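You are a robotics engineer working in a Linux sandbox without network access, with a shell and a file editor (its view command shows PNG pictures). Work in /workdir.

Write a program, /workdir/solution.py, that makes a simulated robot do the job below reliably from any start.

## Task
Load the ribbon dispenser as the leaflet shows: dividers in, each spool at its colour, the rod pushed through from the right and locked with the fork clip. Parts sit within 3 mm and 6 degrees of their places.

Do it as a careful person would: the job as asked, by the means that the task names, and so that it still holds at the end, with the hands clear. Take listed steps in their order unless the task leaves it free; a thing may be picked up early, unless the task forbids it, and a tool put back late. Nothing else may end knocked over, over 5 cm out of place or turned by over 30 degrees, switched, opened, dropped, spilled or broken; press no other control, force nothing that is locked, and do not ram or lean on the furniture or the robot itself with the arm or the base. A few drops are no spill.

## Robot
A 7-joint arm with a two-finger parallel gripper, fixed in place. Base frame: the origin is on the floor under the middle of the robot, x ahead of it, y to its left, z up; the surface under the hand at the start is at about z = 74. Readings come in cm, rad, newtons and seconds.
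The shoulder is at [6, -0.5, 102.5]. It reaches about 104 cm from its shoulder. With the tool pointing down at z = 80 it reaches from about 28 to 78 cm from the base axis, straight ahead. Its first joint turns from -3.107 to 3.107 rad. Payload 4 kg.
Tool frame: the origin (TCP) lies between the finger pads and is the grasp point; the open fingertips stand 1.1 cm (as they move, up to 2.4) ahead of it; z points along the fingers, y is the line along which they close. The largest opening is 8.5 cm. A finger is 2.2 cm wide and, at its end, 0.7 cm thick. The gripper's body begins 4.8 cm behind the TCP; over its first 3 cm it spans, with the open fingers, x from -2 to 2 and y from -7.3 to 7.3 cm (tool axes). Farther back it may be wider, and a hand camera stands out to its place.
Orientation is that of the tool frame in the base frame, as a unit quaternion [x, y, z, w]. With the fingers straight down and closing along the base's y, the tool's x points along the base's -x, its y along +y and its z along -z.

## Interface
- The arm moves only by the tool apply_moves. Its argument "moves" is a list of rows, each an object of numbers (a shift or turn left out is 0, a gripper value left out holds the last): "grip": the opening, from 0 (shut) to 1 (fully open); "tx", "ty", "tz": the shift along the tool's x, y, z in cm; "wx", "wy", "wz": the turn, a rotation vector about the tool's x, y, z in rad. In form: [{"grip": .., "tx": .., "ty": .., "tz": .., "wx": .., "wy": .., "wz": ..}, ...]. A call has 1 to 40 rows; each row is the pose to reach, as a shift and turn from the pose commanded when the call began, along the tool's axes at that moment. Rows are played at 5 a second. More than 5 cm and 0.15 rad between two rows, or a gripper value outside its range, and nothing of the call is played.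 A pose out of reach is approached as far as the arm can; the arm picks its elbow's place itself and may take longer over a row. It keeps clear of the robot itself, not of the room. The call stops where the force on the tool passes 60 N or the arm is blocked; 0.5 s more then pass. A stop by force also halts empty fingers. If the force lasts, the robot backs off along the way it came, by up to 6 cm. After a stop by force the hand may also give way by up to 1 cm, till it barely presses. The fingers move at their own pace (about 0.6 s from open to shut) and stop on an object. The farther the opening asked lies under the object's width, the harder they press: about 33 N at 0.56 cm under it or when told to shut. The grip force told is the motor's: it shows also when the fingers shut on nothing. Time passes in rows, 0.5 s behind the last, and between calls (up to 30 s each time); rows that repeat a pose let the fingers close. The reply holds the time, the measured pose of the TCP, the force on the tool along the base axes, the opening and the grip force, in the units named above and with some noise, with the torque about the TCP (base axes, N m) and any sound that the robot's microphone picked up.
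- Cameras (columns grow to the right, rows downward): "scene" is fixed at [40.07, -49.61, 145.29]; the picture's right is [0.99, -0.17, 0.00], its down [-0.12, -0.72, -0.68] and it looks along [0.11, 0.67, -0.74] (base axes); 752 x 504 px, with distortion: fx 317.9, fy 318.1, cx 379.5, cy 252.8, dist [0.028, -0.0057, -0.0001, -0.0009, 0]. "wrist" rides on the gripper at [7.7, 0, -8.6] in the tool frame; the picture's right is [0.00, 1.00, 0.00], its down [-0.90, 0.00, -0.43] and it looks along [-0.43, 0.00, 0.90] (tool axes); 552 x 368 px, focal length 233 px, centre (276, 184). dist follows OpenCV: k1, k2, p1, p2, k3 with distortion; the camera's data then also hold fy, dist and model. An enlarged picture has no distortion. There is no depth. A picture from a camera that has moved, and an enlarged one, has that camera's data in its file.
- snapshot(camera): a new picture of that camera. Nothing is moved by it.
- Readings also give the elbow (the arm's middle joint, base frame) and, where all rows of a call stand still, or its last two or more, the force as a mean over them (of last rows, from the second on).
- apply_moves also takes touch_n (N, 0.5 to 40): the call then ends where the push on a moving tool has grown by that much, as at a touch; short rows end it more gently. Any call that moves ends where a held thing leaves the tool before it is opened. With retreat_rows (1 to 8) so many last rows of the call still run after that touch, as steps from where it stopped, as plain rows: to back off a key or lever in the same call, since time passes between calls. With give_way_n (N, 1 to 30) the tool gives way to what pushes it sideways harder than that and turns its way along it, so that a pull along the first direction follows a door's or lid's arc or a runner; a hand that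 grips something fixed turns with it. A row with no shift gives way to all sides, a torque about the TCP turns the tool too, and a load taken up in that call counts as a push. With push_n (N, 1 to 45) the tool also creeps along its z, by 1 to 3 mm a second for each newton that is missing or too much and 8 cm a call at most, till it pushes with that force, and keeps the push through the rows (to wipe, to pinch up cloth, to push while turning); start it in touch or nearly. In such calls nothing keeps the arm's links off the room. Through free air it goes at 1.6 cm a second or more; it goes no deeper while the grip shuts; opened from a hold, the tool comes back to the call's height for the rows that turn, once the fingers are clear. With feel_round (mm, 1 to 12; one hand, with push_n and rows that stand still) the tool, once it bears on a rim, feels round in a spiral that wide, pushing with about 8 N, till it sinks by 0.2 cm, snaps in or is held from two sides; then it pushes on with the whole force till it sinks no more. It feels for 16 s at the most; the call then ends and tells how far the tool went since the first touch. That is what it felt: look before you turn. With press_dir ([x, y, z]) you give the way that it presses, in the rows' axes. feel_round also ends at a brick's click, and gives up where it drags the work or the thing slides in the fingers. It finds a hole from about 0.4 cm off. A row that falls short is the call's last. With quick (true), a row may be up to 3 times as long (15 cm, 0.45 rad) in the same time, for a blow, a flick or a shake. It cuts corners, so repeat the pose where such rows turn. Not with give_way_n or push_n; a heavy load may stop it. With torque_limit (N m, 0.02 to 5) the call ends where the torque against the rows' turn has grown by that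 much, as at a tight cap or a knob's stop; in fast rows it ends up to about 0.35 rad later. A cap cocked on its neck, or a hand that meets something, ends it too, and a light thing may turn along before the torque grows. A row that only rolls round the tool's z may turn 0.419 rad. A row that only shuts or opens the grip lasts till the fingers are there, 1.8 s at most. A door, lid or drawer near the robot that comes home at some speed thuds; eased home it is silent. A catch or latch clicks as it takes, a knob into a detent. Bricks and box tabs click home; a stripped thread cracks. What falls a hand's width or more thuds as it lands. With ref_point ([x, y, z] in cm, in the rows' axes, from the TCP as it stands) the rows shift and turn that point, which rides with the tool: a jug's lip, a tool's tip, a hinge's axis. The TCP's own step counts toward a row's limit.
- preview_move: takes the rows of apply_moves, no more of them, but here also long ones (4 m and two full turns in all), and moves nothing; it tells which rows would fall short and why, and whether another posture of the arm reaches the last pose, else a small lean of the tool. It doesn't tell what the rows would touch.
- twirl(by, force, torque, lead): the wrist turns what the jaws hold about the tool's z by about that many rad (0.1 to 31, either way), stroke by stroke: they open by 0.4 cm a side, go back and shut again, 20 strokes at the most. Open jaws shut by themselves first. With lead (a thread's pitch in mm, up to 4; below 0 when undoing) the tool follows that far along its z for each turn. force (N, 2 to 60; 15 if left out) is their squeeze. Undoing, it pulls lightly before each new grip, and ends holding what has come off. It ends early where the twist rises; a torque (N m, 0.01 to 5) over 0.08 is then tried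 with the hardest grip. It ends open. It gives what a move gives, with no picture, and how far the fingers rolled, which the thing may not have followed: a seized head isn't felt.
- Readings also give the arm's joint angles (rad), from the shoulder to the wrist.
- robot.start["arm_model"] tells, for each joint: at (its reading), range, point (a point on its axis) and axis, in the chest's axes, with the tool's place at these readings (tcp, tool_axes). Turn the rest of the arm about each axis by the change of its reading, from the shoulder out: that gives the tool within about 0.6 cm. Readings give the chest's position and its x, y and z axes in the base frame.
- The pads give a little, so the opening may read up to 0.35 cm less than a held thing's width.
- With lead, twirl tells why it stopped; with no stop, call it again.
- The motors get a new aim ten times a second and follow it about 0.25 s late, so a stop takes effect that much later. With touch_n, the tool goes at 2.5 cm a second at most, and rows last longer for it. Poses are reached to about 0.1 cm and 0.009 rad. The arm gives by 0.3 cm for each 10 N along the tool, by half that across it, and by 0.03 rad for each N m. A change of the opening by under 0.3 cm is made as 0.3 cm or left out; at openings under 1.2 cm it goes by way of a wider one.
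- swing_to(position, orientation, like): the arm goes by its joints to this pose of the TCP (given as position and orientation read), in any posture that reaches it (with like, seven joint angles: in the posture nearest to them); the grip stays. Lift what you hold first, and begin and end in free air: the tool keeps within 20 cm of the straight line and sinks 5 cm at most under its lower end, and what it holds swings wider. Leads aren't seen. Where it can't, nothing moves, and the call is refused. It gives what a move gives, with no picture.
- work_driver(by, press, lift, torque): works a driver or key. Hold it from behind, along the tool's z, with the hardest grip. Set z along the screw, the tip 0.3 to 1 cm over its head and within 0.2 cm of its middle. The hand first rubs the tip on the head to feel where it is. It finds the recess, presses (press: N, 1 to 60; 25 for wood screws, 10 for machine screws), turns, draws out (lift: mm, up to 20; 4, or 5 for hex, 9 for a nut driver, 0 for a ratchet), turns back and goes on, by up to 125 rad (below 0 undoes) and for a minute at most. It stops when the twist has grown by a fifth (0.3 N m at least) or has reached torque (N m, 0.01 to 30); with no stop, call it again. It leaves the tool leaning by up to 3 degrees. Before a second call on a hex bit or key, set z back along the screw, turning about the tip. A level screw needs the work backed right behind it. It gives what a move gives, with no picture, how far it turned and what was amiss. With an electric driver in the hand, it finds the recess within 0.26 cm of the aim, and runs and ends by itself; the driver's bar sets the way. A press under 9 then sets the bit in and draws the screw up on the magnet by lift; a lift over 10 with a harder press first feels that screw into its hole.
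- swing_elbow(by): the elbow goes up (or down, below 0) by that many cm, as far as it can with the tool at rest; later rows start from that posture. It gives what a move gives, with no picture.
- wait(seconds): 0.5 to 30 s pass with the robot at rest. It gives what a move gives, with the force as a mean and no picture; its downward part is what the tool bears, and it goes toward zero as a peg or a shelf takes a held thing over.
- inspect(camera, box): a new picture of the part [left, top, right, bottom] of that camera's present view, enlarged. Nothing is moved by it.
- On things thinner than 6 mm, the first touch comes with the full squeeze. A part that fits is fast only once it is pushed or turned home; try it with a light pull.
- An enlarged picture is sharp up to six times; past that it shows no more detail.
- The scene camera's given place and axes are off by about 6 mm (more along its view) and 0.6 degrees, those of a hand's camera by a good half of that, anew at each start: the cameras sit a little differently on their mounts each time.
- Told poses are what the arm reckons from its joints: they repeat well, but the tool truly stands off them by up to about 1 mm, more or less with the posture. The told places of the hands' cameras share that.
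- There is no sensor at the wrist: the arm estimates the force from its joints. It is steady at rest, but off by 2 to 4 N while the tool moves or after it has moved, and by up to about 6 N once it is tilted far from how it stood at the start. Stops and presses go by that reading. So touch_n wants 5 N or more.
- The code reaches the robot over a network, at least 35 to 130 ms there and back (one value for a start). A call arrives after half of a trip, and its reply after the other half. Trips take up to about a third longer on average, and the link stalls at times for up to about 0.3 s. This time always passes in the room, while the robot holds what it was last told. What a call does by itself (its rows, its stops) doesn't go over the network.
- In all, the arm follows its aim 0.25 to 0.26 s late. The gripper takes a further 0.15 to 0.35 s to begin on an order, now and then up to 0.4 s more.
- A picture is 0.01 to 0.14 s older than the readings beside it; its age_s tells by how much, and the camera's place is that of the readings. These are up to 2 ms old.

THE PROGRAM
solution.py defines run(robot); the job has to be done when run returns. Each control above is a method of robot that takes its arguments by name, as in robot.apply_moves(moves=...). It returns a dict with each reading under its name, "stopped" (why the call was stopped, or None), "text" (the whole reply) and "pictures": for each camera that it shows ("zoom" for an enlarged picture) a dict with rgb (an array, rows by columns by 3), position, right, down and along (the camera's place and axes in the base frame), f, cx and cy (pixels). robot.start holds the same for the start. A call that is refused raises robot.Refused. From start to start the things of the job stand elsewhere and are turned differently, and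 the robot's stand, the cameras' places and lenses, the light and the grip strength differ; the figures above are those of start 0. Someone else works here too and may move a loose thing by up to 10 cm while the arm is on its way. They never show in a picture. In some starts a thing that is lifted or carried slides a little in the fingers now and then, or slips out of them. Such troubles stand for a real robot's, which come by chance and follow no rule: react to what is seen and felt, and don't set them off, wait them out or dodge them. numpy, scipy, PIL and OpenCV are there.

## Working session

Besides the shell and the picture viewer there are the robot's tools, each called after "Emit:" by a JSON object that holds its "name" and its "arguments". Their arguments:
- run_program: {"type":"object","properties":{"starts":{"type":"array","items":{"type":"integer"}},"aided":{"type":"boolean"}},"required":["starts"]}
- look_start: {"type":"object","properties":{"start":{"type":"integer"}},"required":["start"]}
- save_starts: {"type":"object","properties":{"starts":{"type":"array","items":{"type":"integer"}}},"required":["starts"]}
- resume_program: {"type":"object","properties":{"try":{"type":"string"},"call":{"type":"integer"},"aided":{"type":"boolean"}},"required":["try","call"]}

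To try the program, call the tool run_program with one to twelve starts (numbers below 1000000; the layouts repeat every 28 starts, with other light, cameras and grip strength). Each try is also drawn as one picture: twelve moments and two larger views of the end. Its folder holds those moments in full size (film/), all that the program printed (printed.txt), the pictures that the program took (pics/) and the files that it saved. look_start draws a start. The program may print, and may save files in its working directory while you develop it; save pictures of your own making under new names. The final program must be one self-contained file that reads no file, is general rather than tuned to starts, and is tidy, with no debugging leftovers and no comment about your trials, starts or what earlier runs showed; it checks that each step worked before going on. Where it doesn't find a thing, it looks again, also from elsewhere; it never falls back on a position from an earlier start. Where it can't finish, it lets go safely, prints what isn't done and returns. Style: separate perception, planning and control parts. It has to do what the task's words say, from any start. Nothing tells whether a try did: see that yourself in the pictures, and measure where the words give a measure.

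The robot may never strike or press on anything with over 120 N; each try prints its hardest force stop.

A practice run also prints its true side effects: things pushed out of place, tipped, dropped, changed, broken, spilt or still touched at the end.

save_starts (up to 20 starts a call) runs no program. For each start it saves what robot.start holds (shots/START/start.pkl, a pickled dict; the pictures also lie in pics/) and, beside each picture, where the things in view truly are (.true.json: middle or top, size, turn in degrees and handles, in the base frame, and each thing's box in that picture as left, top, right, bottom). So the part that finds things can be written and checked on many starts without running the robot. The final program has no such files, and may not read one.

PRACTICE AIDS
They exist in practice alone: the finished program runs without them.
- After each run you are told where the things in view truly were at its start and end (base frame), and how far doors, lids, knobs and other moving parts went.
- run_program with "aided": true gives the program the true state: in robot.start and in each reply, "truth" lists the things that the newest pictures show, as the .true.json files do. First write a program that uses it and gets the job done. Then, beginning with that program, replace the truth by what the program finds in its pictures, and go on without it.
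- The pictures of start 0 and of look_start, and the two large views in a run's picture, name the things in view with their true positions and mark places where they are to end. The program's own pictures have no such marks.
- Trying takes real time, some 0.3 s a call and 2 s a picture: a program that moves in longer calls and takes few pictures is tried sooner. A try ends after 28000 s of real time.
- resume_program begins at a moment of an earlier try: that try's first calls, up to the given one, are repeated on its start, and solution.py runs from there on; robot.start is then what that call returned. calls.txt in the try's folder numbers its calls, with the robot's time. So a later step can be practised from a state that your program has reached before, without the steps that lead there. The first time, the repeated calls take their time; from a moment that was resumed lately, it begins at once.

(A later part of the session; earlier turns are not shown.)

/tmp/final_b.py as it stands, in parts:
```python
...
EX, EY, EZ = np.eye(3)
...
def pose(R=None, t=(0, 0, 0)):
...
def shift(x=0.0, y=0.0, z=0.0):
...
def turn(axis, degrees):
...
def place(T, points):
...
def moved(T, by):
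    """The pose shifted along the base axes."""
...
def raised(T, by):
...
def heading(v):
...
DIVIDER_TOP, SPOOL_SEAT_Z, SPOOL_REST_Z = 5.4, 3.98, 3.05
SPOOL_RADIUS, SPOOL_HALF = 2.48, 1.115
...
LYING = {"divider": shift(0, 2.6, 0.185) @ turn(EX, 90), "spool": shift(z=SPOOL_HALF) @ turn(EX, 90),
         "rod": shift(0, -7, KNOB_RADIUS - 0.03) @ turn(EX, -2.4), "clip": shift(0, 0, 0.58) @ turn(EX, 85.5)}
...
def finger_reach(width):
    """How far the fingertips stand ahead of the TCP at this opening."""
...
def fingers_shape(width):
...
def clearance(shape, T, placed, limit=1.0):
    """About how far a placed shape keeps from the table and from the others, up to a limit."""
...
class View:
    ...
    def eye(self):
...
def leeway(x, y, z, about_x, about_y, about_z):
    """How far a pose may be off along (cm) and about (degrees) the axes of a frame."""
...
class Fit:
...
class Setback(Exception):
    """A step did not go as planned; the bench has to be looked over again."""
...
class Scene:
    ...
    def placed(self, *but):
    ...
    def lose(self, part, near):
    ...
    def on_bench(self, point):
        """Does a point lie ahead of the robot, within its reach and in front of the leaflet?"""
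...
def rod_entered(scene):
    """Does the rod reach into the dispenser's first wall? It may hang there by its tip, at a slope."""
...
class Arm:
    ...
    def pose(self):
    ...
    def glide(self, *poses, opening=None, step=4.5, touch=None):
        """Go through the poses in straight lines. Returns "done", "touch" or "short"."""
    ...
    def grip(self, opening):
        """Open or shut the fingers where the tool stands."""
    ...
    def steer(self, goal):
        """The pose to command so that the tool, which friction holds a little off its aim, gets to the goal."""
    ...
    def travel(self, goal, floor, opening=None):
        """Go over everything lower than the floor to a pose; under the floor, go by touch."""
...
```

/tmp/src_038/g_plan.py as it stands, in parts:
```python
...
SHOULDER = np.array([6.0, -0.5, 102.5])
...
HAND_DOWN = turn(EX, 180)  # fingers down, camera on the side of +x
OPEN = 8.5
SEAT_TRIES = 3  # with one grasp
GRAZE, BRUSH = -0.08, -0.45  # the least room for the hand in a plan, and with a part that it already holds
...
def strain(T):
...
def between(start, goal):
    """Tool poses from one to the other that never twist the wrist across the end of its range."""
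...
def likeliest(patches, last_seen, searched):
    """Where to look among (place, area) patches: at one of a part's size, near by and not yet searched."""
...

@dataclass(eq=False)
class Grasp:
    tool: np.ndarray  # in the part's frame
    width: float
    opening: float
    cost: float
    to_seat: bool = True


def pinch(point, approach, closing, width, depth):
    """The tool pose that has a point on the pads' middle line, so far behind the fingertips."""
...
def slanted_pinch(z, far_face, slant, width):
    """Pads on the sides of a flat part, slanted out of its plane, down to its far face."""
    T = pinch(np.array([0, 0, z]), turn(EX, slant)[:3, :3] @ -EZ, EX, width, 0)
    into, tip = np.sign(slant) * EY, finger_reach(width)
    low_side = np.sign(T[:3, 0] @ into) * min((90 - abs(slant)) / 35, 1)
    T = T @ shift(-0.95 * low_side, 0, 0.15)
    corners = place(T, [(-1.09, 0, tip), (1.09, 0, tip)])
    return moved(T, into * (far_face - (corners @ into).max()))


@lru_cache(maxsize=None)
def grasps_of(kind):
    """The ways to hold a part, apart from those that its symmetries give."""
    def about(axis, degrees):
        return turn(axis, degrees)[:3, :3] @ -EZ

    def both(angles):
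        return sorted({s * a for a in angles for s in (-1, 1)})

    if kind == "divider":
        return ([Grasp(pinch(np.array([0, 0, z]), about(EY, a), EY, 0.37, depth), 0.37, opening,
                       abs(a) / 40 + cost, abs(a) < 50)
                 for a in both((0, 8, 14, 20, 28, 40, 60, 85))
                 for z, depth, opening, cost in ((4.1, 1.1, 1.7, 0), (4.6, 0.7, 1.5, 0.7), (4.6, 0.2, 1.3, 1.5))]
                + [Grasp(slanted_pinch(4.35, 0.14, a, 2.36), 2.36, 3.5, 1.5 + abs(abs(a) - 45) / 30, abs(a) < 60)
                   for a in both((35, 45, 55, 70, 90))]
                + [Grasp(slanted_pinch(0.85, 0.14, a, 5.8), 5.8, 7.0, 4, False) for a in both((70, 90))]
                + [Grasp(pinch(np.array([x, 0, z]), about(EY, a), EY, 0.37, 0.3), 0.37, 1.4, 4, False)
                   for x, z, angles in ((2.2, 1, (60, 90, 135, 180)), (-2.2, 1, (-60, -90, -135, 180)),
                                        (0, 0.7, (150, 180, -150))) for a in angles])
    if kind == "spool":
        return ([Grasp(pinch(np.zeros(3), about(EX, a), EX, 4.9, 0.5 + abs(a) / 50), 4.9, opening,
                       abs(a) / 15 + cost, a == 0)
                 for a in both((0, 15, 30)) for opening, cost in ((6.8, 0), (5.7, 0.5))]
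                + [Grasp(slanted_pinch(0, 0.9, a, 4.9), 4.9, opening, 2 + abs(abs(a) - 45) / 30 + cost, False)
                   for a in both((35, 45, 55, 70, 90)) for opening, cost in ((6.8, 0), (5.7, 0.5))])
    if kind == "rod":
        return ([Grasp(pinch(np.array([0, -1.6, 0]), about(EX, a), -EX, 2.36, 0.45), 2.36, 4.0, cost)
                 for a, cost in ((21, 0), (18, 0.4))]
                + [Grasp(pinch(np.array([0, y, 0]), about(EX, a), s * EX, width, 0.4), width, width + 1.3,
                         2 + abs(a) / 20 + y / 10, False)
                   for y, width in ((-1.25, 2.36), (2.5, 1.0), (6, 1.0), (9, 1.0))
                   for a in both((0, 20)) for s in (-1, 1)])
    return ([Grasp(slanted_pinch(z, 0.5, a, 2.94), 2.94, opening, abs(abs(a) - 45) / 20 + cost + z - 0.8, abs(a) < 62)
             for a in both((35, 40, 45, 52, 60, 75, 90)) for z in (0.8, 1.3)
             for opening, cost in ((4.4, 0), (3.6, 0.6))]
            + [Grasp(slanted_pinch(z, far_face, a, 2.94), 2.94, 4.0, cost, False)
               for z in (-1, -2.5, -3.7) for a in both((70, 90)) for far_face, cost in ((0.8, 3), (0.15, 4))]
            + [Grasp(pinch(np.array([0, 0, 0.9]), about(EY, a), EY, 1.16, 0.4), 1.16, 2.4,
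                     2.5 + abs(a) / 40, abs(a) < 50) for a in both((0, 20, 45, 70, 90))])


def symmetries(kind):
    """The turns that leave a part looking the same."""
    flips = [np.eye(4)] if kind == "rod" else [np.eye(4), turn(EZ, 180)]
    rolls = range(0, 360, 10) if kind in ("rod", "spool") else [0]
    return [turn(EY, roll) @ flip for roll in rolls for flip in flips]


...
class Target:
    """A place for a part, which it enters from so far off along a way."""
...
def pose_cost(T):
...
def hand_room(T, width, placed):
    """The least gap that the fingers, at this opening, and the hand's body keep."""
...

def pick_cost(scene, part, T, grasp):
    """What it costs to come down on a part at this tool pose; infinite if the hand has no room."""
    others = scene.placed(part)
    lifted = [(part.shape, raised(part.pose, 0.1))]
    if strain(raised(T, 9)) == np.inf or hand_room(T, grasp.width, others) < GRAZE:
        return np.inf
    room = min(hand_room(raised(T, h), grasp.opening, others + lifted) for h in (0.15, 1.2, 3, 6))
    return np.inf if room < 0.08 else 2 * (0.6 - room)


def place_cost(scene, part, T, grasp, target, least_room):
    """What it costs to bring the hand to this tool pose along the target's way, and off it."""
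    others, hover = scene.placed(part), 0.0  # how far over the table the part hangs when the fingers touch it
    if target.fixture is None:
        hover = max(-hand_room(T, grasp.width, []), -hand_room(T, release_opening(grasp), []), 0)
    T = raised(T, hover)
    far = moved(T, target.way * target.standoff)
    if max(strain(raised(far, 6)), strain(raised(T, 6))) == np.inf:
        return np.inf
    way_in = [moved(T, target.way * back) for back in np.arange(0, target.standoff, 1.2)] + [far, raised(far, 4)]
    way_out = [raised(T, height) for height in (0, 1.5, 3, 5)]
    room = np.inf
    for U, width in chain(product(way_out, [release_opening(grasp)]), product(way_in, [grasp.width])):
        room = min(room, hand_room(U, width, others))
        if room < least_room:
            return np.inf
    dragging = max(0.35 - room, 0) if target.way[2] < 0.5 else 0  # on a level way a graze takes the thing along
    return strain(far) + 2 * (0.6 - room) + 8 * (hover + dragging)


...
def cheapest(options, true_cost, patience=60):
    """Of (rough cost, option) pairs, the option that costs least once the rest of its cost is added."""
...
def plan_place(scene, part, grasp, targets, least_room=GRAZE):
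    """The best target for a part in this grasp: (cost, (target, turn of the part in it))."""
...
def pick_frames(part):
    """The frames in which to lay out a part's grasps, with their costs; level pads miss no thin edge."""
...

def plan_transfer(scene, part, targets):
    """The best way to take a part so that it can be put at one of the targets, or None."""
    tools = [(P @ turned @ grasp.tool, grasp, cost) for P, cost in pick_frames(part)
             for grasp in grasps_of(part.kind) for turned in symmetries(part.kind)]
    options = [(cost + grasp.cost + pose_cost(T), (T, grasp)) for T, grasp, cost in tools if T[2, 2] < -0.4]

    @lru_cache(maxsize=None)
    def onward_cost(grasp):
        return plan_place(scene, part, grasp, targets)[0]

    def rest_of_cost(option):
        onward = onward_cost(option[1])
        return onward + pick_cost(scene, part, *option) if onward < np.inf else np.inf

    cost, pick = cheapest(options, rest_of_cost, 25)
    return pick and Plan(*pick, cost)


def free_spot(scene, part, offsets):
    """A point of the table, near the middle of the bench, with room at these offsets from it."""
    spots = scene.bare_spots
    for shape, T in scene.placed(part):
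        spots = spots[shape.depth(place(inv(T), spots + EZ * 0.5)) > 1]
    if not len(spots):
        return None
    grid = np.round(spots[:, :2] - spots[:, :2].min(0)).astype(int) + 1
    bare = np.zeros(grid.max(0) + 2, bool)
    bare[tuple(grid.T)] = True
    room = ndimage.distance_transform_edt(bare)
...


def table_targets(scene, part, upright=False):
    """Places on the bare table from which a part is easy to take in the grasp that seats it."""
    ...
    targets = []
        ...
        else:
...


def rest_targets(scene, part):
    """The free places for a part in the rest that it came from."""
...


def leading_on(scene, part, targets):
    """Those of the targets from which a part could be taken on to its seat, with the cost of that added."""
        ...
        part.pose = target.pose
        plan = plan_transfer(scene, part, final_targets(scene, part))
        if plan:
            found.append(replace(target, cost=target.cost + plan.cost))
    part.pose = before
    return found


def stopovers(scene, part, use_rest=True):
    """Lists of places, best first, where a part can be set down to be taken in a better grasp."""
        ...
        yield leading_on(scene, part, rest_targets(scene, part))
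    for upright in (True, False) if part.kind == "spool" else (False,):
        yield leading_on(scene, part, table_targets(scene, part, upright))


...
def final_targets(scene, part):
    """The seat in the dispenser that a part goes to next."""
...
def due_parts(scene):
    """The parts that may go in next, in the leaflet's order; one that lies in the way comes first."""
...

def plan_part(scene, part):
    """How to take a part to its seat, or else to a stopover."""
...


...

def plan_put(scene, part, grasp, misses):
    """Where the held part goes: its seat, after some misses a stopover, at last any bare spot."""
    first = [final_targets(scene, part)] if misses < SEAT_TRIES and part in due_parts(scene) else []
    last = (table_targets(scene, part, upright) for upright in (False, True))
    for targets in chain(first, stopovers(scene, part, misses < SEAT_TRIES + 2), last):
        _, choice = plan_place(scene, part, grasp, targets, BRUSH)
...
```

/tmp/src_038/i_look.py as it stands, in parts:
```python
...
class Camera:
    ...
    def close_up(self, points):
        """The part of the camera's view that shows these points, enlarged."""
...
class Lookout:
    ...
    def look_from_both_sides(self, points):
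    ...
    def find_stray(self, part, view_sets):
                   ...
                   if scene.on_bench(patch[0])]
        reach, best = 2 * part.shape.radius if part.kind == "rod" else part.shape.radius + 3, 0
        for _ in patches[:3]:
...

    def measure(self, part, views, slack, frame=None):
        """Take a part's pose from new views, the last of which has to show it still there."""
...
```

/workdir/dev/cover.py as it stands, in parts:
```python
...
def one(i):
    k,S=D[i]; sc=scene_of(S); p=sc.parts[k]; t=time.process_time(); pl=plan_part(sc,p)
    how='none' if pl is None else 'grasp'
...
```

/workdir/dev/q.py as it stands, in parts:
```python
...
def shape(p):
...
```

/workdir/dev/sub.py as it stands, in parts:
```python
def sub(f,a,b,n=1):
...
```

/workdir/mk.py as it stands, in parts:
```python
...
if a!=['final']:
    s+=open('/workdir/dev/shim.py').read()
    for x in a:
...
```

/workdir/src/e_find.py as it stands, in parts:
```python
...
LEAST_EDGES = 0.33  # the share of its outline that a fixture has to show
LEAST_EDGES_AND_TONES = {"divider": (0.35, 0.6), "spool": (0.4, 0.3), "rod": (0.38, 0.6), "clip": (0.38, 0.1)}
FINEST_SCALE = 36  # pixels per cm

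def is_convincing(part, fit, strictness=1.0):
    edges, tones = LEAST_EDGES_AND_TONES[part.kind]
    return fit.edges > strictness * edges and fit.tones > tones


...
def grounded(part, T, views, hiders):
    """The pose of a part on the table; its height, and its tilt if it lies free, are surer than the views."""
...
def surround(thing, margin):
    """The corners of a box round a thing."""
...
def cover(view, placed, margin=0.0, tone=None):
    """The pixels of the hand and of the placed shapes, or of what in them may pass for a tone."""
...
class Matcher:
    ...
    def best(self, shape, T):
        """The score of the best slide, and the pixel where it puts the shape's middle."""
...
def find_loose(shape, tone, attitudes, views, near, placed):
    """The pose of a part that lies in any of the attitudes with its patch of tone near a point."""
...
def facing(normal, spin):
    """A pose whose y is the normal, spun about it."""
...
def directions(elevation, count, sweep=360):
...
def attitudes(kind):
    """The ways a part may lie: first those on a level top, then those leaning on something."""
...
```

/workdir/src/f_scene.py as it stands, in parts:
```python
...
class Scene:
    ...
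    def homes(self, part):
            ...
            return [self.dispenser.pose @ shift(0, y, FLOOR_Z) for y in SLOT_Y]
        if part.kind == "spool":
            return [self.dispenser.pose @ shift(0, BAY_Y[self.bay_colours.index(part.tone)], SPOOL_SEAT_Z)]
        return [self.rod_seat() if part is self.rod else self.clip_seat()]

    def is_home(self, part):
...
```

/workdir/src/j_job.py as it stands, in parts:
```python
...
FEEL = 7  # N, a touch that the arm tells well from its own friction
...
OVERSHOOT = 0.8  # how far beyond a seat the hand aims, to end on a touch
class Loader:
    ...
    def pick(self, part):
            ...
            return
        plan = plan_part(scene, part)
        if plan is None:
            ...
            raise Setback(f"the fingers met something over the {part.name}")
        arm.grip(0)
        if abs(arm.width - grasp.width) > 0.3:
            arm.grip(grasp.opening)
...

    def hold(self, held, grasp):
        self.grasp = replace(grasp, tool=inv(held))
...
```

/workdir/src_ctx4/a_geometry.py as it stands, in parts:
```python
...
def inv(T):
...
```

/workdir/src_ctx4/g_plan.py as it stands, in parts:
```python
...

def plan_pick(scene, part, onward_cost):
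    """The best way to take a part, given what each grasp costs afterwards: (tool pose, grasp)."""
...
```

```bash
cd /workdir && cp -r src /tmp/src_041 && python3 - <<'E'
exec(open('dev/sub.py').read())
G='g_plan.py'
sub(G,'''min((90 - abs(slant)) / 35, 1)''','''min(abs(90 - abs(slant)) / 35, 1)''')
between(G,'''@lru_cache(maxsize=None)
def grasps_of(kind):''','''def symmetries(kind):''','''def about(axis, degrees):
    """The way down, turned about an axis."""
    return turn(axis, degrees)[:3, :3] @ -EZ


def both(angles):
    return sorted({s * a for a in angles for s in (-1, 1)})


def face_grasps(width, spots, cost):
    """Pads on the faces of a flat part, at (x, z, angles of approach) and at the mirror images of these."""
    return [Grasp(pinch(np.array([s * x, 0, z]), about(EY, s * a), EY, width, 0.3), width, width + 1.05, cost, False)
            for x, z, angles in spots for a in angles for s in (-1, 1)]


def divider_grasps():
    tab_faces = [Grasp(pinch(np.array([0, 0, z]), about(EY, a), EY, 0.37, depth), 0.37, opening,
                       abs(a) / 40 + cost, abs(a) < 50)
                 for a in both((0, 8, 14, 20, 28, 40, 60, 85))
                 for z, depth, opening, cost in ((4.1, 1.1, 1.7, 0), (4.6, 0.7, 1.5, 0.7), (4.6, 0.2, 1.3, 1.5))]
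    tab_sides = [Grasp(slanted_pinch(4.35, 0.14, a, 2.36), 2.36, 3.5, 1.5 + abs(abs(a) - 45) / 30, abs(a) < 60)
                 for a in both((35, 45, 55, 70, 90))]
    across = [Grasp(slanted_pinch(z, 0.14, a, width), width, width + 1.15, 4 + abs(abs(a) - 90) / 60, False)
              for z, width, angles in ((0.85, 5.8, (35, 50, 70, 90, 110, 130, 145)), (4.6, 2.36, (20, 110, 130)))
              for a in both(angles)]
    end_to_end = [Grasp(shift(z=DIVIDER_TOP / 2) @ turn(EY, 90) @ slanted_pinch(0, 0.14, a, DIVIDER_TOP),
                        DIVIDER_TOP, DIVIDER_TOP + 1.1, 4.5, False) for a in both(range(45, 136, 15))]
    corners = [(0.9, 4.7, (-20, 10, 40, 70, 100)), (1.9, 1.9, (10, 40, 70)), (2.2, 1, (30, 60, 90, 135, 180)),
               (0.3, 0.7, (150, 180))]
    return tab_faces + tab_sides + across + end_to_end + face_grasps(0.37, corners, 5)


def spool_grasps():
    openings = ((6.8, 0), (5.7, 0.5))
    return ([Grasp(pinch(np.zeros(3), about(EX, a), EX, 4.9, 0.5 + abs(a) / 50), 4.9, opening,
                   abs(a) / 15 + cost, a == 0) for a in both((0, 15, 30)) for opening, cost in openings]
            + [Grasp(slanted_pinch(0, 0.9, a, 4.9), 4.9, opening, 2 + abs(abs(a) - 45) / 30 + cost, False)
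               for a in both((35, 45, 55, 70, 90)) for opening, cost in openings])


def rod_grasps():
    return ([Grasp(pinch(np.array([0, -1.6, 0]), about(EX, a), -EX, 2.36, 0.45), 2.36, 4.0, cost)
             for a, cost in ((21, 0), (18, 0.4))]
            + [Grasp(pinch(np.array([0, y, 0]), about(EX, a), s * EX, width, 0.4), width, width + 1.3,
                     2 + abs(a) / 20 + y / 10, False)
               for y, width in ((-1.25, 2.36), (2.5, 1.0), (6, 1.0), (9, 1.0)) for a in both((0, 20)) for s in (-1, 1)])


def clip_grasps():
    head_sides = [Grasp(slanted_pinch(z, 0.5, a, 2.94), 2.94, opening, abs(abs(a) - 45) / 20 + cost + z - 0.8,
                        abs(a) < 62)
                  for a in both((35, 40, 45, 52, 60, 75, 90)) for z in (0.8, 1.3)
                  for opening, cost in ((4.4, 0), (3.6, 0.6))]
    sides = [Grasp(slanted_pinch(z, far_face, a, 2.94), 2.94, 4.0, cost + (abs(abs(a) - 80) > 10), False)
             for z in (0.8, -1, -2.5, -3.7) for a in both((45, 70, 90, 110, 135))
             for far_face, cost in ((0.8, 3), (0.15, 4))]
    head_faces = [Grasp(pinch(np.array([0, 0, 0.9]), about(EY, a), EY, 1.16, 0.4), 1.16, 2.4,
                        2.5 + abs(a) / 40, abs(a) < 50) for a in both((0, 20, 45, 70, 90))]
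    return head_sides + sides + head_faces + face_grasps(0.42, [(0, -3.8, (150, 180)), (0.8, -1.6, (70, 110))], 6)


# The ways to hold a part, apart from those that its symmetries give
GRASPS = {"divider": divider_grasps(), "spool": spool_grasps(), "rod": rod_grasps(), "clip": clip_grasps()}


''')
sub(G,'''@dataclass
class Plan:
    pick: np.ndarray
    grasp: Grasp
    cost: float
''','''@dataclass
class Pick:
    """A tool pose at which to grip a part, and the way from there to where the hand sets out."""
    tool: np.ndarray
    grasp: Grasp
    way: np.ndarray
    cost: float
''')
between(G,'def pick_cost(','def place_cost(','''def pick_cost(scene, part, pick):
    """What it costs to bring the fingers round a part; infinite if the hand has no room."""
    others, T = scene.placed(part), pick.tool
    start = moved(T, PICK_STANDOFF * pick.way)
    if max(strain(raised(T, 9)), strain(start)) == np.inf or hand_room(T, pick.grasp.width, others) < GRAZE:
        return np.inf
    room, others = np.inf, others + [(part.shape, raised(part.pose, 0.1))]
    for U in (raised(T, 0.15), moved(T, 1.2 * pick.way), moved(T, 3 * pick.way), raised(start, 1.5)):
        room = min(room, hand_room(U, pick.grasp.opening, others))
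        if room < 0.08:
            return np.inf
    return 2 * (0.6 - room)


''')
sub(G,'''SEAT_TRIES = 3''','''PICK_STANDOFF = 4.5
SEAT_TRIES = 3''')
between(G,'def plan_transfer(','def free_spot(','''def picks_of(part):
    """The picks within reach: from straight above, or along the fingers, which gets them round a leaning part."""
    picks = []
    for (frame, cost), grasp, turned in product(pick_frames(part), GRASPS[part.kind], symmetries(part.kind)):
        T = frame @ turned @ grasp.tool
        cost += grasp.cost + pose_cost(T)
        if cost < np.inf:
            picks.append(Pick(T, grasp, EZ, cost))
            if T[2, 2] > -0.98:
                picks.append(Pick(T, grasp, -T[:3, 2], cost + 3))
    return picks


def can_be_gripped(scene, part):
    return any(pick_cost(scene, part, pick) < np.inf for pick in picks_of(part))


def plan_transfer(scene, part, targets):
    """The best pick from which a part can be put at one of the targets, or None."""
    @lru_cache(maxsize=None)
    def onward_cost(grasp):
        return plan_place(scene, part, grasp, targets)[0]

    def rest_of_cost(pick):
        onward = onward_cost(pick.grasp)
        return onward + pick_cost(scene, part, pick) if onward < np.inf else np.inf

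    cost, pick = cheapest([(pick.cost, pick) for pick in picks_of(part)], rest_of_cost, 25)
    return pick and replace(pick, cost=cost)


''')
between(G,'def table_targets(','def rest_targets(','''def on_lowest_corner(part, R):
    return raised(R, -place(R, part.shape.corners)[:, 2].min())


def table_targets(scene, part, restings):
    """Places on the bare table for a part in these attitudes, turned so that the hand gets at it well."""
    targets = []
    spot = free_spot(scene, part, [np.zeros(3)])
    for degrees in (0, 25, -25, 50, -50, 90, -90):
        if part is scene.rod:
            R = turn(EZ, heading(scene.dispenser.pose[:3, 0]) + degrees)
            spot = free_spot(scene, part, [R[:3, 1] * y for y in (-9, -4, 0, 5, 10)])
        elif spot is not None:
            R = turn(EZ, heading(spot - SHOULDER) + degrees - 90)
        if spot is not None:
            targets += [Target(shift(*spot) @ R @ resting, EZ, 2.0, cost=abs(degrees) / 50) for resting in restings]
    return targets


def spare_targets(scene, part):
    """Lists of places where a part can be put in any case; a flat one at last with an edge down, to tip over flat."""
    yield table_targets(scene, part, [LYING[part.kind]])
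    if part is not scene.rod:
        yield table_targets(scene, part, [on_lowest_corner(part, facing(EY + 0.7 * EZ, spin))
                                          for spin in range(0, 360, 45)])


''')
sub(G,'''        plan = plan_transfer(scene, part, final_targets(scene, part))
        if plan:
            found.append(replace(target, cost=target.cost + plan.cost))
''','''        pick = plan_transfer(scene, part, final_targets(scene, part))
        if pick:
            found.append(replace(target, cost=target.cost + pick.cost))
''')
sub(G,'''    for upright in (True, False) if part.kind == "spool" else (False,):
        yield leading_on(scene, part, table_targets(scene, part, upright))
''','''    if part.kind == "spool":
        yield leading_on(scene, part, table_targets(scene, part, [shift(z=SPOOL_RADIUS)]))
    yield leading_on(scene, part, table_targets(scene, part, [LYING[part.kind]]))
''')
between(G,'def plan_part(','def plan_put(','''def plan_pick(scene, part):
    """How to take a part to its seat, or else to a stopover, or at least into the open."""
    if can_be_gripped(scene, part):
        for targets in chain([final_targets(scene, part)], stopovers(scene, part), spare_targets(scene, part)):
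            pick = plan_transfer(scene, part, targets)
            if pick:
                return pick
    return None


def fingertips_on(part):
    """Tool poses, the easiest first, in which the shut fingertips have come down on the middle of a part."""
    outward, tools = turn(EZ, heading(part.middle - SHOULDER)), []
    for lean, twist in product((0, 15, 30), range(-135, 136, 45)):
        R = outward @ turn(EY, -lean) @ turn(EZ, twist) @ HAND_DOWN
        T = moved(R, part.middle + 6 * EZ - finger_reach(0) * R[:3, 2])
        for _ in range(12):
            T = raised(T, -clearance(fingers_shape(0), T, [(part.shape, part.pose)]))
        if strain(raised(T, 9)) < np.inf:
            tools.append(T)
    return sorted(tools, key=pose_cost)


def free_slides(scene, part):
    """Level shifts, short and long, along which a part meets nothing."""
    others, slides = scene.placed(part), []
    least = min(clearance(part.shape, raised(part.pose, 0.2), others), 0) - 0.05
    for way in directions(0, 16):
        for length in np.arange(0.5, 6.1, 0.5):
            if clearance(part.shape, moved(part.pose, length * way + 0.2 * EZ), others) < least:
                break
            if length % 2 == 0 and scene.on_bench(part.middle + (length + part.shape.radius) * way):
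                slides.append(length * way)
    return slides


def plan_drag(scene, part):
    """The tool poses between which the fingertips draw a part that cannot be gripped to a better place, or None."""
    others, tools, before = scene.placed(part), fingertips_on(part), part.pose
    tools = [T for T in tools if min(hand_room(raised(T, h), 0, others) for h in (0, 2, 5)) > 0]

    def tool_for(slide):
        return next((T for T in tools if strain(moved(T, slide + 9 * EZ)) < np.inf
                     and min(hand_room(moved(T, s * slide), 0, others) for s in (0.3, 0.65, 1)) > 0), None)

    def crowding(slide):
        end = part.middle + slide
        room = min(shape.depth(place(inv(T), [end]))[0] for shape, T in others)
        return 0.25 * max(np.hypot(*end[:2]) - 65, 0) - min(room, 7)

    def rest_of_cost(slide):
        if tool_for(slide) is None:
            return np.inf
        part.pose = moved(before, slide)
        helps, part.pose = can_be_gripped(scene, part), before
        return 0 if helps else 3

    _, slide = cheapest([(crowding(slide), slide) for slide in free_slides(scene, part)], rest_of_cost, 8)
    return None if slide is None else (tool_for(slide), moved(tool_for(slide), slide))


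def next_part(scene):
    """The part to take next: one that can be gripped, if there is such, else one that can be drawn out."""
    due = due_parts(scene)
    found = [part for part in due if part.pose is not None]
    if not found:
        raise Setback(f"the {due[0].name} was not found")
    return next((part for plan in (plan_pick, plan_drag) for part in found if len(found) == 1 or plan(scene, part)),
                found[0])


''')
sub(G,'''    last = (table_targets(scene, part, upright) for upright in (False, True))
    for targets in chain(first, stopovers(scene, part, misses < SEAT_TRIES + 2), last):''','''    for targets in chain(first, stopovers(scene, part, misses < SEAT_TRIES + 2), spare_targets(scene, part)):''')
J='j_job.py'
between(J,'''        plan = plan_part(scene, part)''','''        arm.grip(0)
''','''        pick = plan_pick(scene, part)
        if pick is None:
            self.drag(part)
            raise Setback(f"the {part.name} had to be drawn out of a tight place")
        grasp, tool = pick.grasp, inv(part.pose) @ pick.tool
        arm.travel(moved(pick.tool, PICK_STANDOFF * pick.way), scene.floor, grasp.opening)
        views.append(self.camera.close_up(surround(part, 1.5)))
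        self.lookout.measure(part, views, leeway(0.3, 0.3, 0.2, 0, 0, 2), shift(*part.middle))
        tool, threaded = part.pose @ tool, part is scene.rod and rod_entered(scene)
        arm.glide(arm.steer(tool), touch=FEEL)
        if (arm.pose - tool)[:3, 3] @ pick.way > 0.7:
            raise Setback(f"the fingers met something over the {part.name}")
''')
sub(J,'''    def hold(self, held, grasp):''','''    def drag(self, part):
        """Bear lightly on a part with the shut fingertips, and draw it to where it can be gripped."""
        arm, tools = self.arm, plan_drag(self.scene, part)
        if tools is None:
            raise Setback(f"the {part.name} cannot be reached")
        start, end = tools
        arm.travel(raised(start, 1.0), self.scene.floor, 0)
        arm.glide(arm.steer(raised(start, -OVERSHOOT)), step=0.2, touch=FEEL)
        arm.glide(moved(arm.aim, (end - start)[:3, 3]), step=0.4, touch=2 * FEEL)
        self.scene.lose(part, end[:3, 3])

    def hold(self, held, grasp):''')
F='e_find.py'
sub(F,'''LEAST_EDGES_AND_TONES = {"divider": (0.35, 0.6), "spool": (0.4, 0.3), "rod": (0.38, 0.6), "clip": (0.38, 0.1)}
''','''LEAST_EDGES_AND_TONES = {"divider": [(0.35, 0.6), (0.52, 0.3)],  # a glare can turn its flat face grey
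                         "spool": [(0.4, 0.3)], "rod": [(0.38, 0.6)], "clip": [(0.38, 0.1)]}
''')
sub(F,'''    edges, tones = LEAST_EDGES_AND_TONES[part.kind]
    return fit.edges > strictness * edges and fit.tones > tones
''','''    return any(fit.edges > strictness * edges and fit.tones > tones for edges, tones in LEAST_EDGES_AND_TONES[part.kind])
''')
between('i_look.py','''        reach, best = 2 * part.shape.radius''','''    def measure(self''','''        reach, best = 2 * part.shape.radius if part.kind == "rod" else part.shape.radius + 3, Fit(None)
        for _ in patches[:3]:
            near = likeliest(patches, scene.last_seen.get(part.name, scene.dispenser.middle), searched)
            views = self.look_from_both_sides(near + reach * np.r_[np.eye(3)[:2], -np.eye(3)[:2]])
            for group in attitudes(part.kind):
                fit = find_loose(part.shape, part.tone, group, views, near, placed)
                if (is_convincing(part, fit) and fit.quality > best.quality
                        and -0.9 < clearance(part.shape, fit.pose, placed) < 0.5):
                    part.pose, best = grounded(part, fit.pose, views, placed), fit
                    scene.last_seen[part.name] = near
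                if is_convincing(part, best, 1.8) and best.seen > 0.9:
                    return
            if is_convincing(part, best, 1.3):
                return
            searched.append(near)

''')
for f in ('dev/shim.py','dev/cover.py'):
    s=open(f).read().replace('plan_part','plan_pick').replace('pl.pick','pl.tool'); open(f,'w').write(s)
E
sed -n 60,100p dev/shim.py; export OMP_NUM_THREADS=1 OPENBLAS_NUM_THREADS=1; time python3 dev/cover.py /tmp/cover0.pkl /tmp/cover1.pkl
```

```text
_onp=next_part
def next_part(sc):
    try: return _onp(sc)
    except Setback as e: _snap('next'); _log('SETBACK @%d'%_N[0],e); raise
_wrap(Loader,'put',lambda p:p.name,True); _wrap(Loader,'let_go',lambda p,t:'lean %.0f left %s'%(angle_between(_L[0].arm.pose[:3,2],-EZ),_s6(inv(t.pose)@_L[0].arm.pose@inv(_L[0].grasp.tool))))
_og=Arm.glide
def _glide(self,*p,**k):
    r=_og(self,*p,**k)
    if r!='done': _log('   glide @%d'%_N[0],r,'off',np.round((self.pose-p[-1])[:3,3],2),'F',self.reading['force'],'' if r=='touch' else self.reading['text'][-260:].replace('\n',' '))
    return r
Arm.glide=_glide
class _R:
    def __init__(s,r): s._r=r; s.start=r.start; s.Refused=r.Refused
    def __getattr__(s,n):
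        f=getattr(s._r,n)
        def w(**k):
            _N[0]+=1; o=f(**k)
            for l in o['text'].split('\n'):
                if any(x in l for x in('sound','heard','click','thud')): _log('   SOUND @%d'%_N[0],l[:100])
            if n=='swing_to': _log('   swing @%d'%_N[0])
            return o
        return w
_oi=Loader.__init__
def _init(self,robot):
    _oi(self,robot); _L[0]=self
    if globals().get('_RESUME'): _restore(self,_pk.loads(bytes.fromhex(_RESUME)),robot)
Loader.__init__=_init
def _restore(L,S,robot):
    sc=L.scene; A=lambda v:None if v is None else np.array(v)
    for t,p in zip(sc.fixtures+[sc.leaflet]+sc.parts,S['poses']): t.pose=A(p)
    if S['leaf'] is not None: sc.leaflet.shape=Shape([Solid(S['leaf'][:4],S['leaf'][4:],'print')],step=2.0)
    sc.bay_colours=S['colours']; sc.bare_spots=np.frombuffer(S['bare'],np.int8).reshape(-1,3).astype(float); L.camera.mount=A(S['mount']); L.camera.gains=A(S['gains']); L.arm.aim=A(S['aim'])
    _N[0]=S['call']; L.camera.snapshot()
    if S['in_hand'] is not None:
        sc.in_hand=sc.parts[S['in_hand']]; g=dict(S['grasp']); g['tool']=A(g['tool']); L.hold(inv(g['tool']),Grasp(**g))
    L.in_doubt=False
    while L.to_review and sc.are_home(L.to_review[0]): L.to_review.pop(0)
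_orun=run
def run(robot):
    import builtins,collections
    said=collections.Counter(); globals()['print']=lambda *a,**k: builtins.print(*a,**k) if k else said.update([' '.join(map(str,a)).replace('Looking again: the ','')])
('clip', 'on', 'edge') {'grasp': 1}
('clip', 'on', 'lean') {'drag': 1}
('clip', 'table', 'edge') {'grasp': 22}
('clip', 'table', 'flat') {'grasp': 2}
('clip', 'table', 'lean') {'grasp': 9, 'drag': 7}
('divider', 'in', 'lean') {'grasp': 1, 'drag': 7, 'none': 3}
('divider', 'on', 'flat') {'grasp': 12, 'drag': 3, 'none': 1}
('divider', 'on', 'lean') {'grasp': 11, 'drag': 2}
('divider', 'table', 'edge') {'grasp': 2}
('divider', 'table', 'flat') {'none': 1, 'grasp': 4, 'drag': 2}
('divider', 'table', 'lean') {'drag': 25, 'grasp': 46, 'none': 1}
('spool', 'on', 'flat') {'drag': 2}
Counter({'grasp': 110, 'drag': 49, 'none': 6}) mean t 2.1 max 7.0
real	2m55.978s
user	5m47.712s
sys	0m0.183s
```

```bash
cd /workdir && ls && wc -l src/*.py && cat src/j_job.py
```

```text
all.txt
dev
mk.py
mont.py
pics
runs
shots
solution.py
src
src_ctx4
start0
    21 src/0_head.py
   196 src/a_geometry.py
   175 src/b_shapes.py
   140 src/c_views.py
   166 src/d_fit.py
   338 src/e_find.py
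   171 src/f_scene.py
   557 src/g_plan.py
   106 src/h_arm.py
   214 src/i_look.py
   260 src/j_job.py
  2344 total


# --------------------------------------------------------------------------
# Control: the job
# --------------------------------------------------------------------------

MOST_STEPS = 90
FEEL = 7  # N, a touch that the arm tells well from its own friction
LIGHT = 5  # N, the lightest touch that it tells at all
UNSEEN_SLIDE = 2.0  # how much lower than it seems a part held edge on may hang
OVERSHOOT = 0.8  # how far beyond a seat the hand aims, to end on a touch


class Loader:
    """Takes one part after the other to its seat in the dispenser."""

    def __init__(self, robot):
        self.arm, self.scene = Arm(robot), Scene()
        self.camera = Camera(robot, self.arm)
        self.lookout = Lookout(self.camera, self.arm, self.scene)
        self.to_review = [self.scene.all_of(kind) for kind in ("divider", "spool")]
        self.grasp, self.misses, self.pressed, self.in_doubt = None, 0, False, True

    def step(self):
        """Do the next thing that the job needs. After a setback, that is to look the bench over."""
        scene = self.scene
        try:
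            if self.in_doubt:
                self.check_hand()
                self.lookout.take_stock()
            elif scene.in_hand is not None:
                self.put(scene.in_hand)
            elif self.to_review and scene.are_home(self.to_review[0]):
                self.lookout.review(self.to_review.pop(0))
            elif due_parts(scene) == [scene.clip] and clip_entered(scene) and not self.pressed:
                self.press_clip()
            else:
                self.pick(next_part(scene))
            self.in_doubt = False
        except SETBACKS as setback:
            print(f"Looking again: {setback}.")
            self.in_doubt = True

    def finish(self):
        """Set down what the hand still holds, and take the hand clear of the bench."""
        arm, scene = self.arm, self.scene
        self.check_hand()
        if scene.in_hand is not None:
            self.set_down(plan_put(scene, scene.in_hand, self.grasp, np.inf))
            scene.in_hand = None
            arm.grip(release_opening(self.grasp))
        arm.rise(scene.floor)
        arm.glide(raised(arm.aim, max(scene.floor + 10 - lowest(arm.aim), 0)))

    def check_hand(self):
        """Notice a part that has left the fingers, and open them if they are empty."""
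        if self.scene.in_hand is not None and self.arm.width < self.grasp.width - 0.3:
            self.scene.lose(self.scene.in_hand, self.arm.pose[:3, 3])
            self.scene.in_hand = None
        if self.scene.in_hand is None:
            self.arm.load = None
            self.arm.rise(self.scene.floor)
            self.arm.grip(OPEN)

    # Taking a part

    def pick(self, part):
        arm, scene = self.arm, self.scene
        views = self.lookout.size_up(part)
        if scene.is_home(part):  # the closer look has shown it in its seat after all
            return
        pick = plan_pick(scene, part)
        if pick is None:
            self.drag(part)
            raise Setback(f"the {part.name} had to be drawn out of a tight place")
        grasp, tool = pick.grasp, inv(part.pose) @ pick.tool
        arm.travel(moved(pick.tool, PICK_STANDOFF * pick.way), scene.floor, grasp.opening)
        views.append(self.camera.close_up(surround(part, 1.5)))
        self.lookout.measure(part, views, leeway(0.3, 0.3, 0.2, 0, 0, 2), shift(*part.middle))
        tool, threaded = part.pose @ tool, part is scene.rod and rod_entered(scene)
        arm.glide(arm.steer(tool), touch=FEEL)
        if (arm.pose - tool)[:3, 3] @ pick.way > 0.7:
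            raise Setback(f"the fingers met something over the {part.name}")
        arm.grip(0)
        if abs(arm.width - grasp.width) > 0.3:
            arm.grip(grasp.opening)
            raise Setback(f"the fingers missed the {part.name}")
        part.pose, scene.in_hand, self.misses, self.pressed = None, part, 0, False
        self.hold(inv(grasp.tool), grasp)
        if threaded:
            self.insert(part, rod_target_like(scene, tool @ inv(grasp.tool)))
        else:
            arm.rise(scene.floor)
            self.look_at_held()

    def drag(self, part):
        """Bear lightly on a part with the shut fingertips, and draw it to where it can be gripped."""
        arm, tools = self.arm, plan_drag(self.scene, part)
        if tools is None:
            raise Setback(f"the {part.name} cannot be reached")
        start, end = tools
        arm.travel(raised(start, 1.0), self.scene.floor, 0)
        arm.glide(arm.steer(raised(start, -OVERSHOOT)), step=0.2, touch=FEEL)
        arm.glide(moved(arm.aim, (end - start)[:3, 3]), step=0.4, touch=2 * FEEL)
        self.scene.lose(part, end[:3, 3])

    def hold(self, held, grasp):
        self.grasp = replace(grasp, tool=inv(held))
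        load = place(held, self.scene.in_hand.shape.corners)
        self.arm.load = np.vstack([load, load + UNSEEN_SLIDE * EZ]) if grasp.width < EDGE_ON_WIDTH else load

    def look_at_held(self, *more_views):
        part, held = self.scene.in_hand, inv(self.grasp.tool)
        view = self.camera.close_up(surround(replace(part, pose=self.arm.pose @ held), 1.5))
        self.hold(self.lookout.measure_held(part, held, [*more_views, view]), self.grasp)
        return view

    # Putting a part in its place

    def put(self, part):
        target = plan_put(self.scene, part, self.grasp, self.misses)
        self.misses += 1
        if target.fixture is None:
            self.set_down(target)
            self.let_go(part, target)
        else:
            self.insert(part, self.line_up(part, target))

    def tool_for(self, target, short=0.0):
        """The tool pose that has the held part so far short of a target."""
        return moved(target.pose, target.way * short) @ self.grasp.tool

    def short_of(self, target):
        """How far the held part is from its target, along the way by which it enters."""
        return (self.arm.pose @ inv(self.grasp.tool) - target.pose)[:3, 3] @ target.way

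    def go_along(self, target, short, aside=np.zeros(3), step=4.5, touch=FEEL):
        """Take the held part by touch to so far short of its target."""
        return self.arm.glide(self.arm.steer(moved(self.tool_for(target, short), aside)), step=step, touch=touch)

    def set_down(self, target):
        """Lower the held part till it touches the table."""
        arm, tool = self.arm, self.tool_for(target)
        arm.travel(raised(tool, self.scene.floor - lowest(tool, arm.load)), self.scene.floor)
        if self.go_along(target, target.standoff) == "done":
            self.go_along(target, -OVERSHOOT, step=0.4)

    def line_up(self, part, target):
        """Go before the target, and measure the held part and its fixture. Returns the target as they are seen."""
        arm, fixture = self.arm, target.fixture
        tools = [self.tool_for(target, target.standoff)]
        if self.misses > 1:  # from there the hand may hide too much of the fixture
            tools.insert(0, vantage(fixture.middle, 20, self.scene.floor, arm.load, like=tools[0]))
        views = [self.lookout.look_from(tool, surround(fixture, 1.0)) for tool in tools]
        views.append(self.look_at_held(views[-1]))
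        held = (part.shape, arm.pose @ inv(self.grasp.tool))
        change = self.lookout.measure_fixture(fixture, views, END_ON if part is self.scene.rod else NEAR_BY, [held])
        return replace(target, pose=change @ target.pose, way=change[:3, :3] @ target.way)

    def insert(self, part, target):
        """Let go of a part that goes in, or that will not come out again; keep any other for a new try."""
        enter = {"divider": self.lower_divider, "spool": self.lower_spool,
                 "rod": self.push_rod, "clip": self.slide_clip}[part.kind]
        if enter(target) or not self.back_out(target):
            self.let_go(part, target)
        elif part.kind == "divider":  # it may have slid unseen, which only a new grasp mends
            self.misses = max(self.misses, SEAT_TRIES)

    def slide_in(self, target, tolerance, sideways, step, overshoot=OVERSHOOT, headway=0.3):
        """Go along the way to a target; where the part catches, lift it off and try a little aside."""
        arm, way = self.arm, target.way
        end, left = arm.steer(self.tool_for(target, -overshoot)), np.inf
        offsets, offset = iter(sideways), np.zeros(3)
        while offset is not None:
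            arm.glide(moved(end, offset), step=step, touch=FEEL)
            before, left = left, self.short_of(target)
            if left < tolerance:
                return True
            if left > before - headway:
                back, offset = moved(arm.aim, 0.4 * way), next(offsets, None)
                if offset is not None:
                    arm.glide(back, moved(end, offset + way * ((back - end)[:3, 3] @ way)))
        return False

    def lower(self, target, start, tolerance, step):
        across, along = target.pose[:3, 0], target.pose[:3, 1]
        self.go_along(target, start)
        return self.slide_in(target, tolerance, [along * y for y in (0.15, -0.15, 0.3, -0.3)]
                             + [across * x for x in (0.3, -0.3)], step)

    def lower_divider(self, target):
        """A divider, seen edge on, may have slid in the fingers unnoticed; so in its rest any stop will do."""
        depth = SIDE_TOP - FLOOR_Z if target.is_final else RACK_TOP - REST_FLOOR
        return self.lower(target, depth + 0.9, depth - 0.4, 0.12) or not target.is_final

    def lower_spool(self, target):
        return self.lower(target, target.standoff - 0.9, 0.8, 0.25)

    def push_rod(self, target):
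        """Ease the tip into the first hole and push on; once in, its groove would hook if it were drawn back."""
        self.go_along(target, min(self.short_of(target), ROD_LENGTH + 0.5))
        self.go_along(target, min(self.short_of(target), ROD_LENGTH - 2), step=0.2)
        if self.short_of(target) > ROD_LENGTH - 1.3:
            return False
        target = plan_push(self.scene, self.grasp, target)
        self.go_along(target, min(self.short_of(target), target.standoff), step=0.4)
        self.slide_in(target, 0.3, [0.2 * EZ, -0.2 * EZ], 0.4, overshoot=0.5, headway=0.7)
        return True

    def slide_clip(self, target):
        """Bring the prongs against the end wall, stand the clip upright on them, and slide it down the wall."""
        arm, dispenser, depth = self.arm, target.fixture.pose, GUIDE_TOP - FLOOR_Z
        across, outward = dispenser[:3, 0], dispenser[:3, 1]
        self.go_along(target, target.standoff, 1.7 * outward)
        self.go_along(target, depth + 0.7, 1.7 * outward)
        self.go_along(target, depth + 0.7, 0.1 * outward, step=0.15, touch=LIGHT)
        lean = (arm.pose - self.tool_for(target))[:3, 3] @ outward / (CLIP_BLADE + CLIP_HEAD / 2)
        tips = shift(*place(dispenser, (0, CLIP_Y, GUIDE_TOP + 0.7)))
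        upright = tips @ turn(across, np.degrees(lean)) @ inv(tips) @ arm.aim
        arm.glide(raised(upright, -1.0), raised(upright, -depth - 0.7 - OVERSHOOT), step=0.3, touch=12)
        return self.short_of(target) < depth - 0.5

    def back_out(self, target):
        return self.go_along(target, target.standoff, step=1.5, touch=None) == "done"

    def let_go(self, part, target):
        """Open the fingers, take them off, and see that the part has stayed."""
        arm, scene = self.arm, self.scene
        tool, part.pose, scene.in_hand = arm.pose, target.pose, None
        if target.is_final and part.kind in ("rod", "clip"):  # these do not drop the rest of the way
            part.pose = moved(scene.homes(part)[0], target.way * max(self.short_of(target), 0))
        arm.grip(release_opening(self.grasp))
        arm.rise(scene.floor)
        self.lookout.check(part, target.fixture, tool)
        if target.is_final and not scene.is_home(part) and not (part is scene.clip and clip_entered(scene)):
            raise Setback(f"the {part.name} is not in its seat")

    def press_clip(self):
        """Push the clip home with the fingertips on its head."""
        arm, clip = self.arm, self.scene.clip
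        tool, self.pressed = plan_press(self.scene), True
        arm.travel(raised(tool, 1.0), self.scene.floor, 0)
        arm.glide(arm.steer(tool), step=0.3, touch=FEEL)
        arm.glide(raised(arm.aim, -clip_entered(self.scene) - 3), step=0.3, touch=35)
        clip.pose = raised(clip.pose, (arm.pose - tool)[2, 3])
        arm.rise(self.scene.floor)
        self.lookout.check(clip, self.scene.dispenser, tool)


def run(robot):
    loader = Loader(robot)
    for _ in range(MOST_STEPS):
        if not loader.scene.are_home(loader.scene.parts):
            loader.step()
    try:
        loader.finish()
    except SETBACKS as setback:
        print(f"While leaving the bench: {setback}.")
    left = [part.name for part in loader.scene.parts if not loader.scene.is_home(part)]
    print("Not in place: " + ", ".join(left) + "." if left else "The dispenser is loaded and locked.")
```

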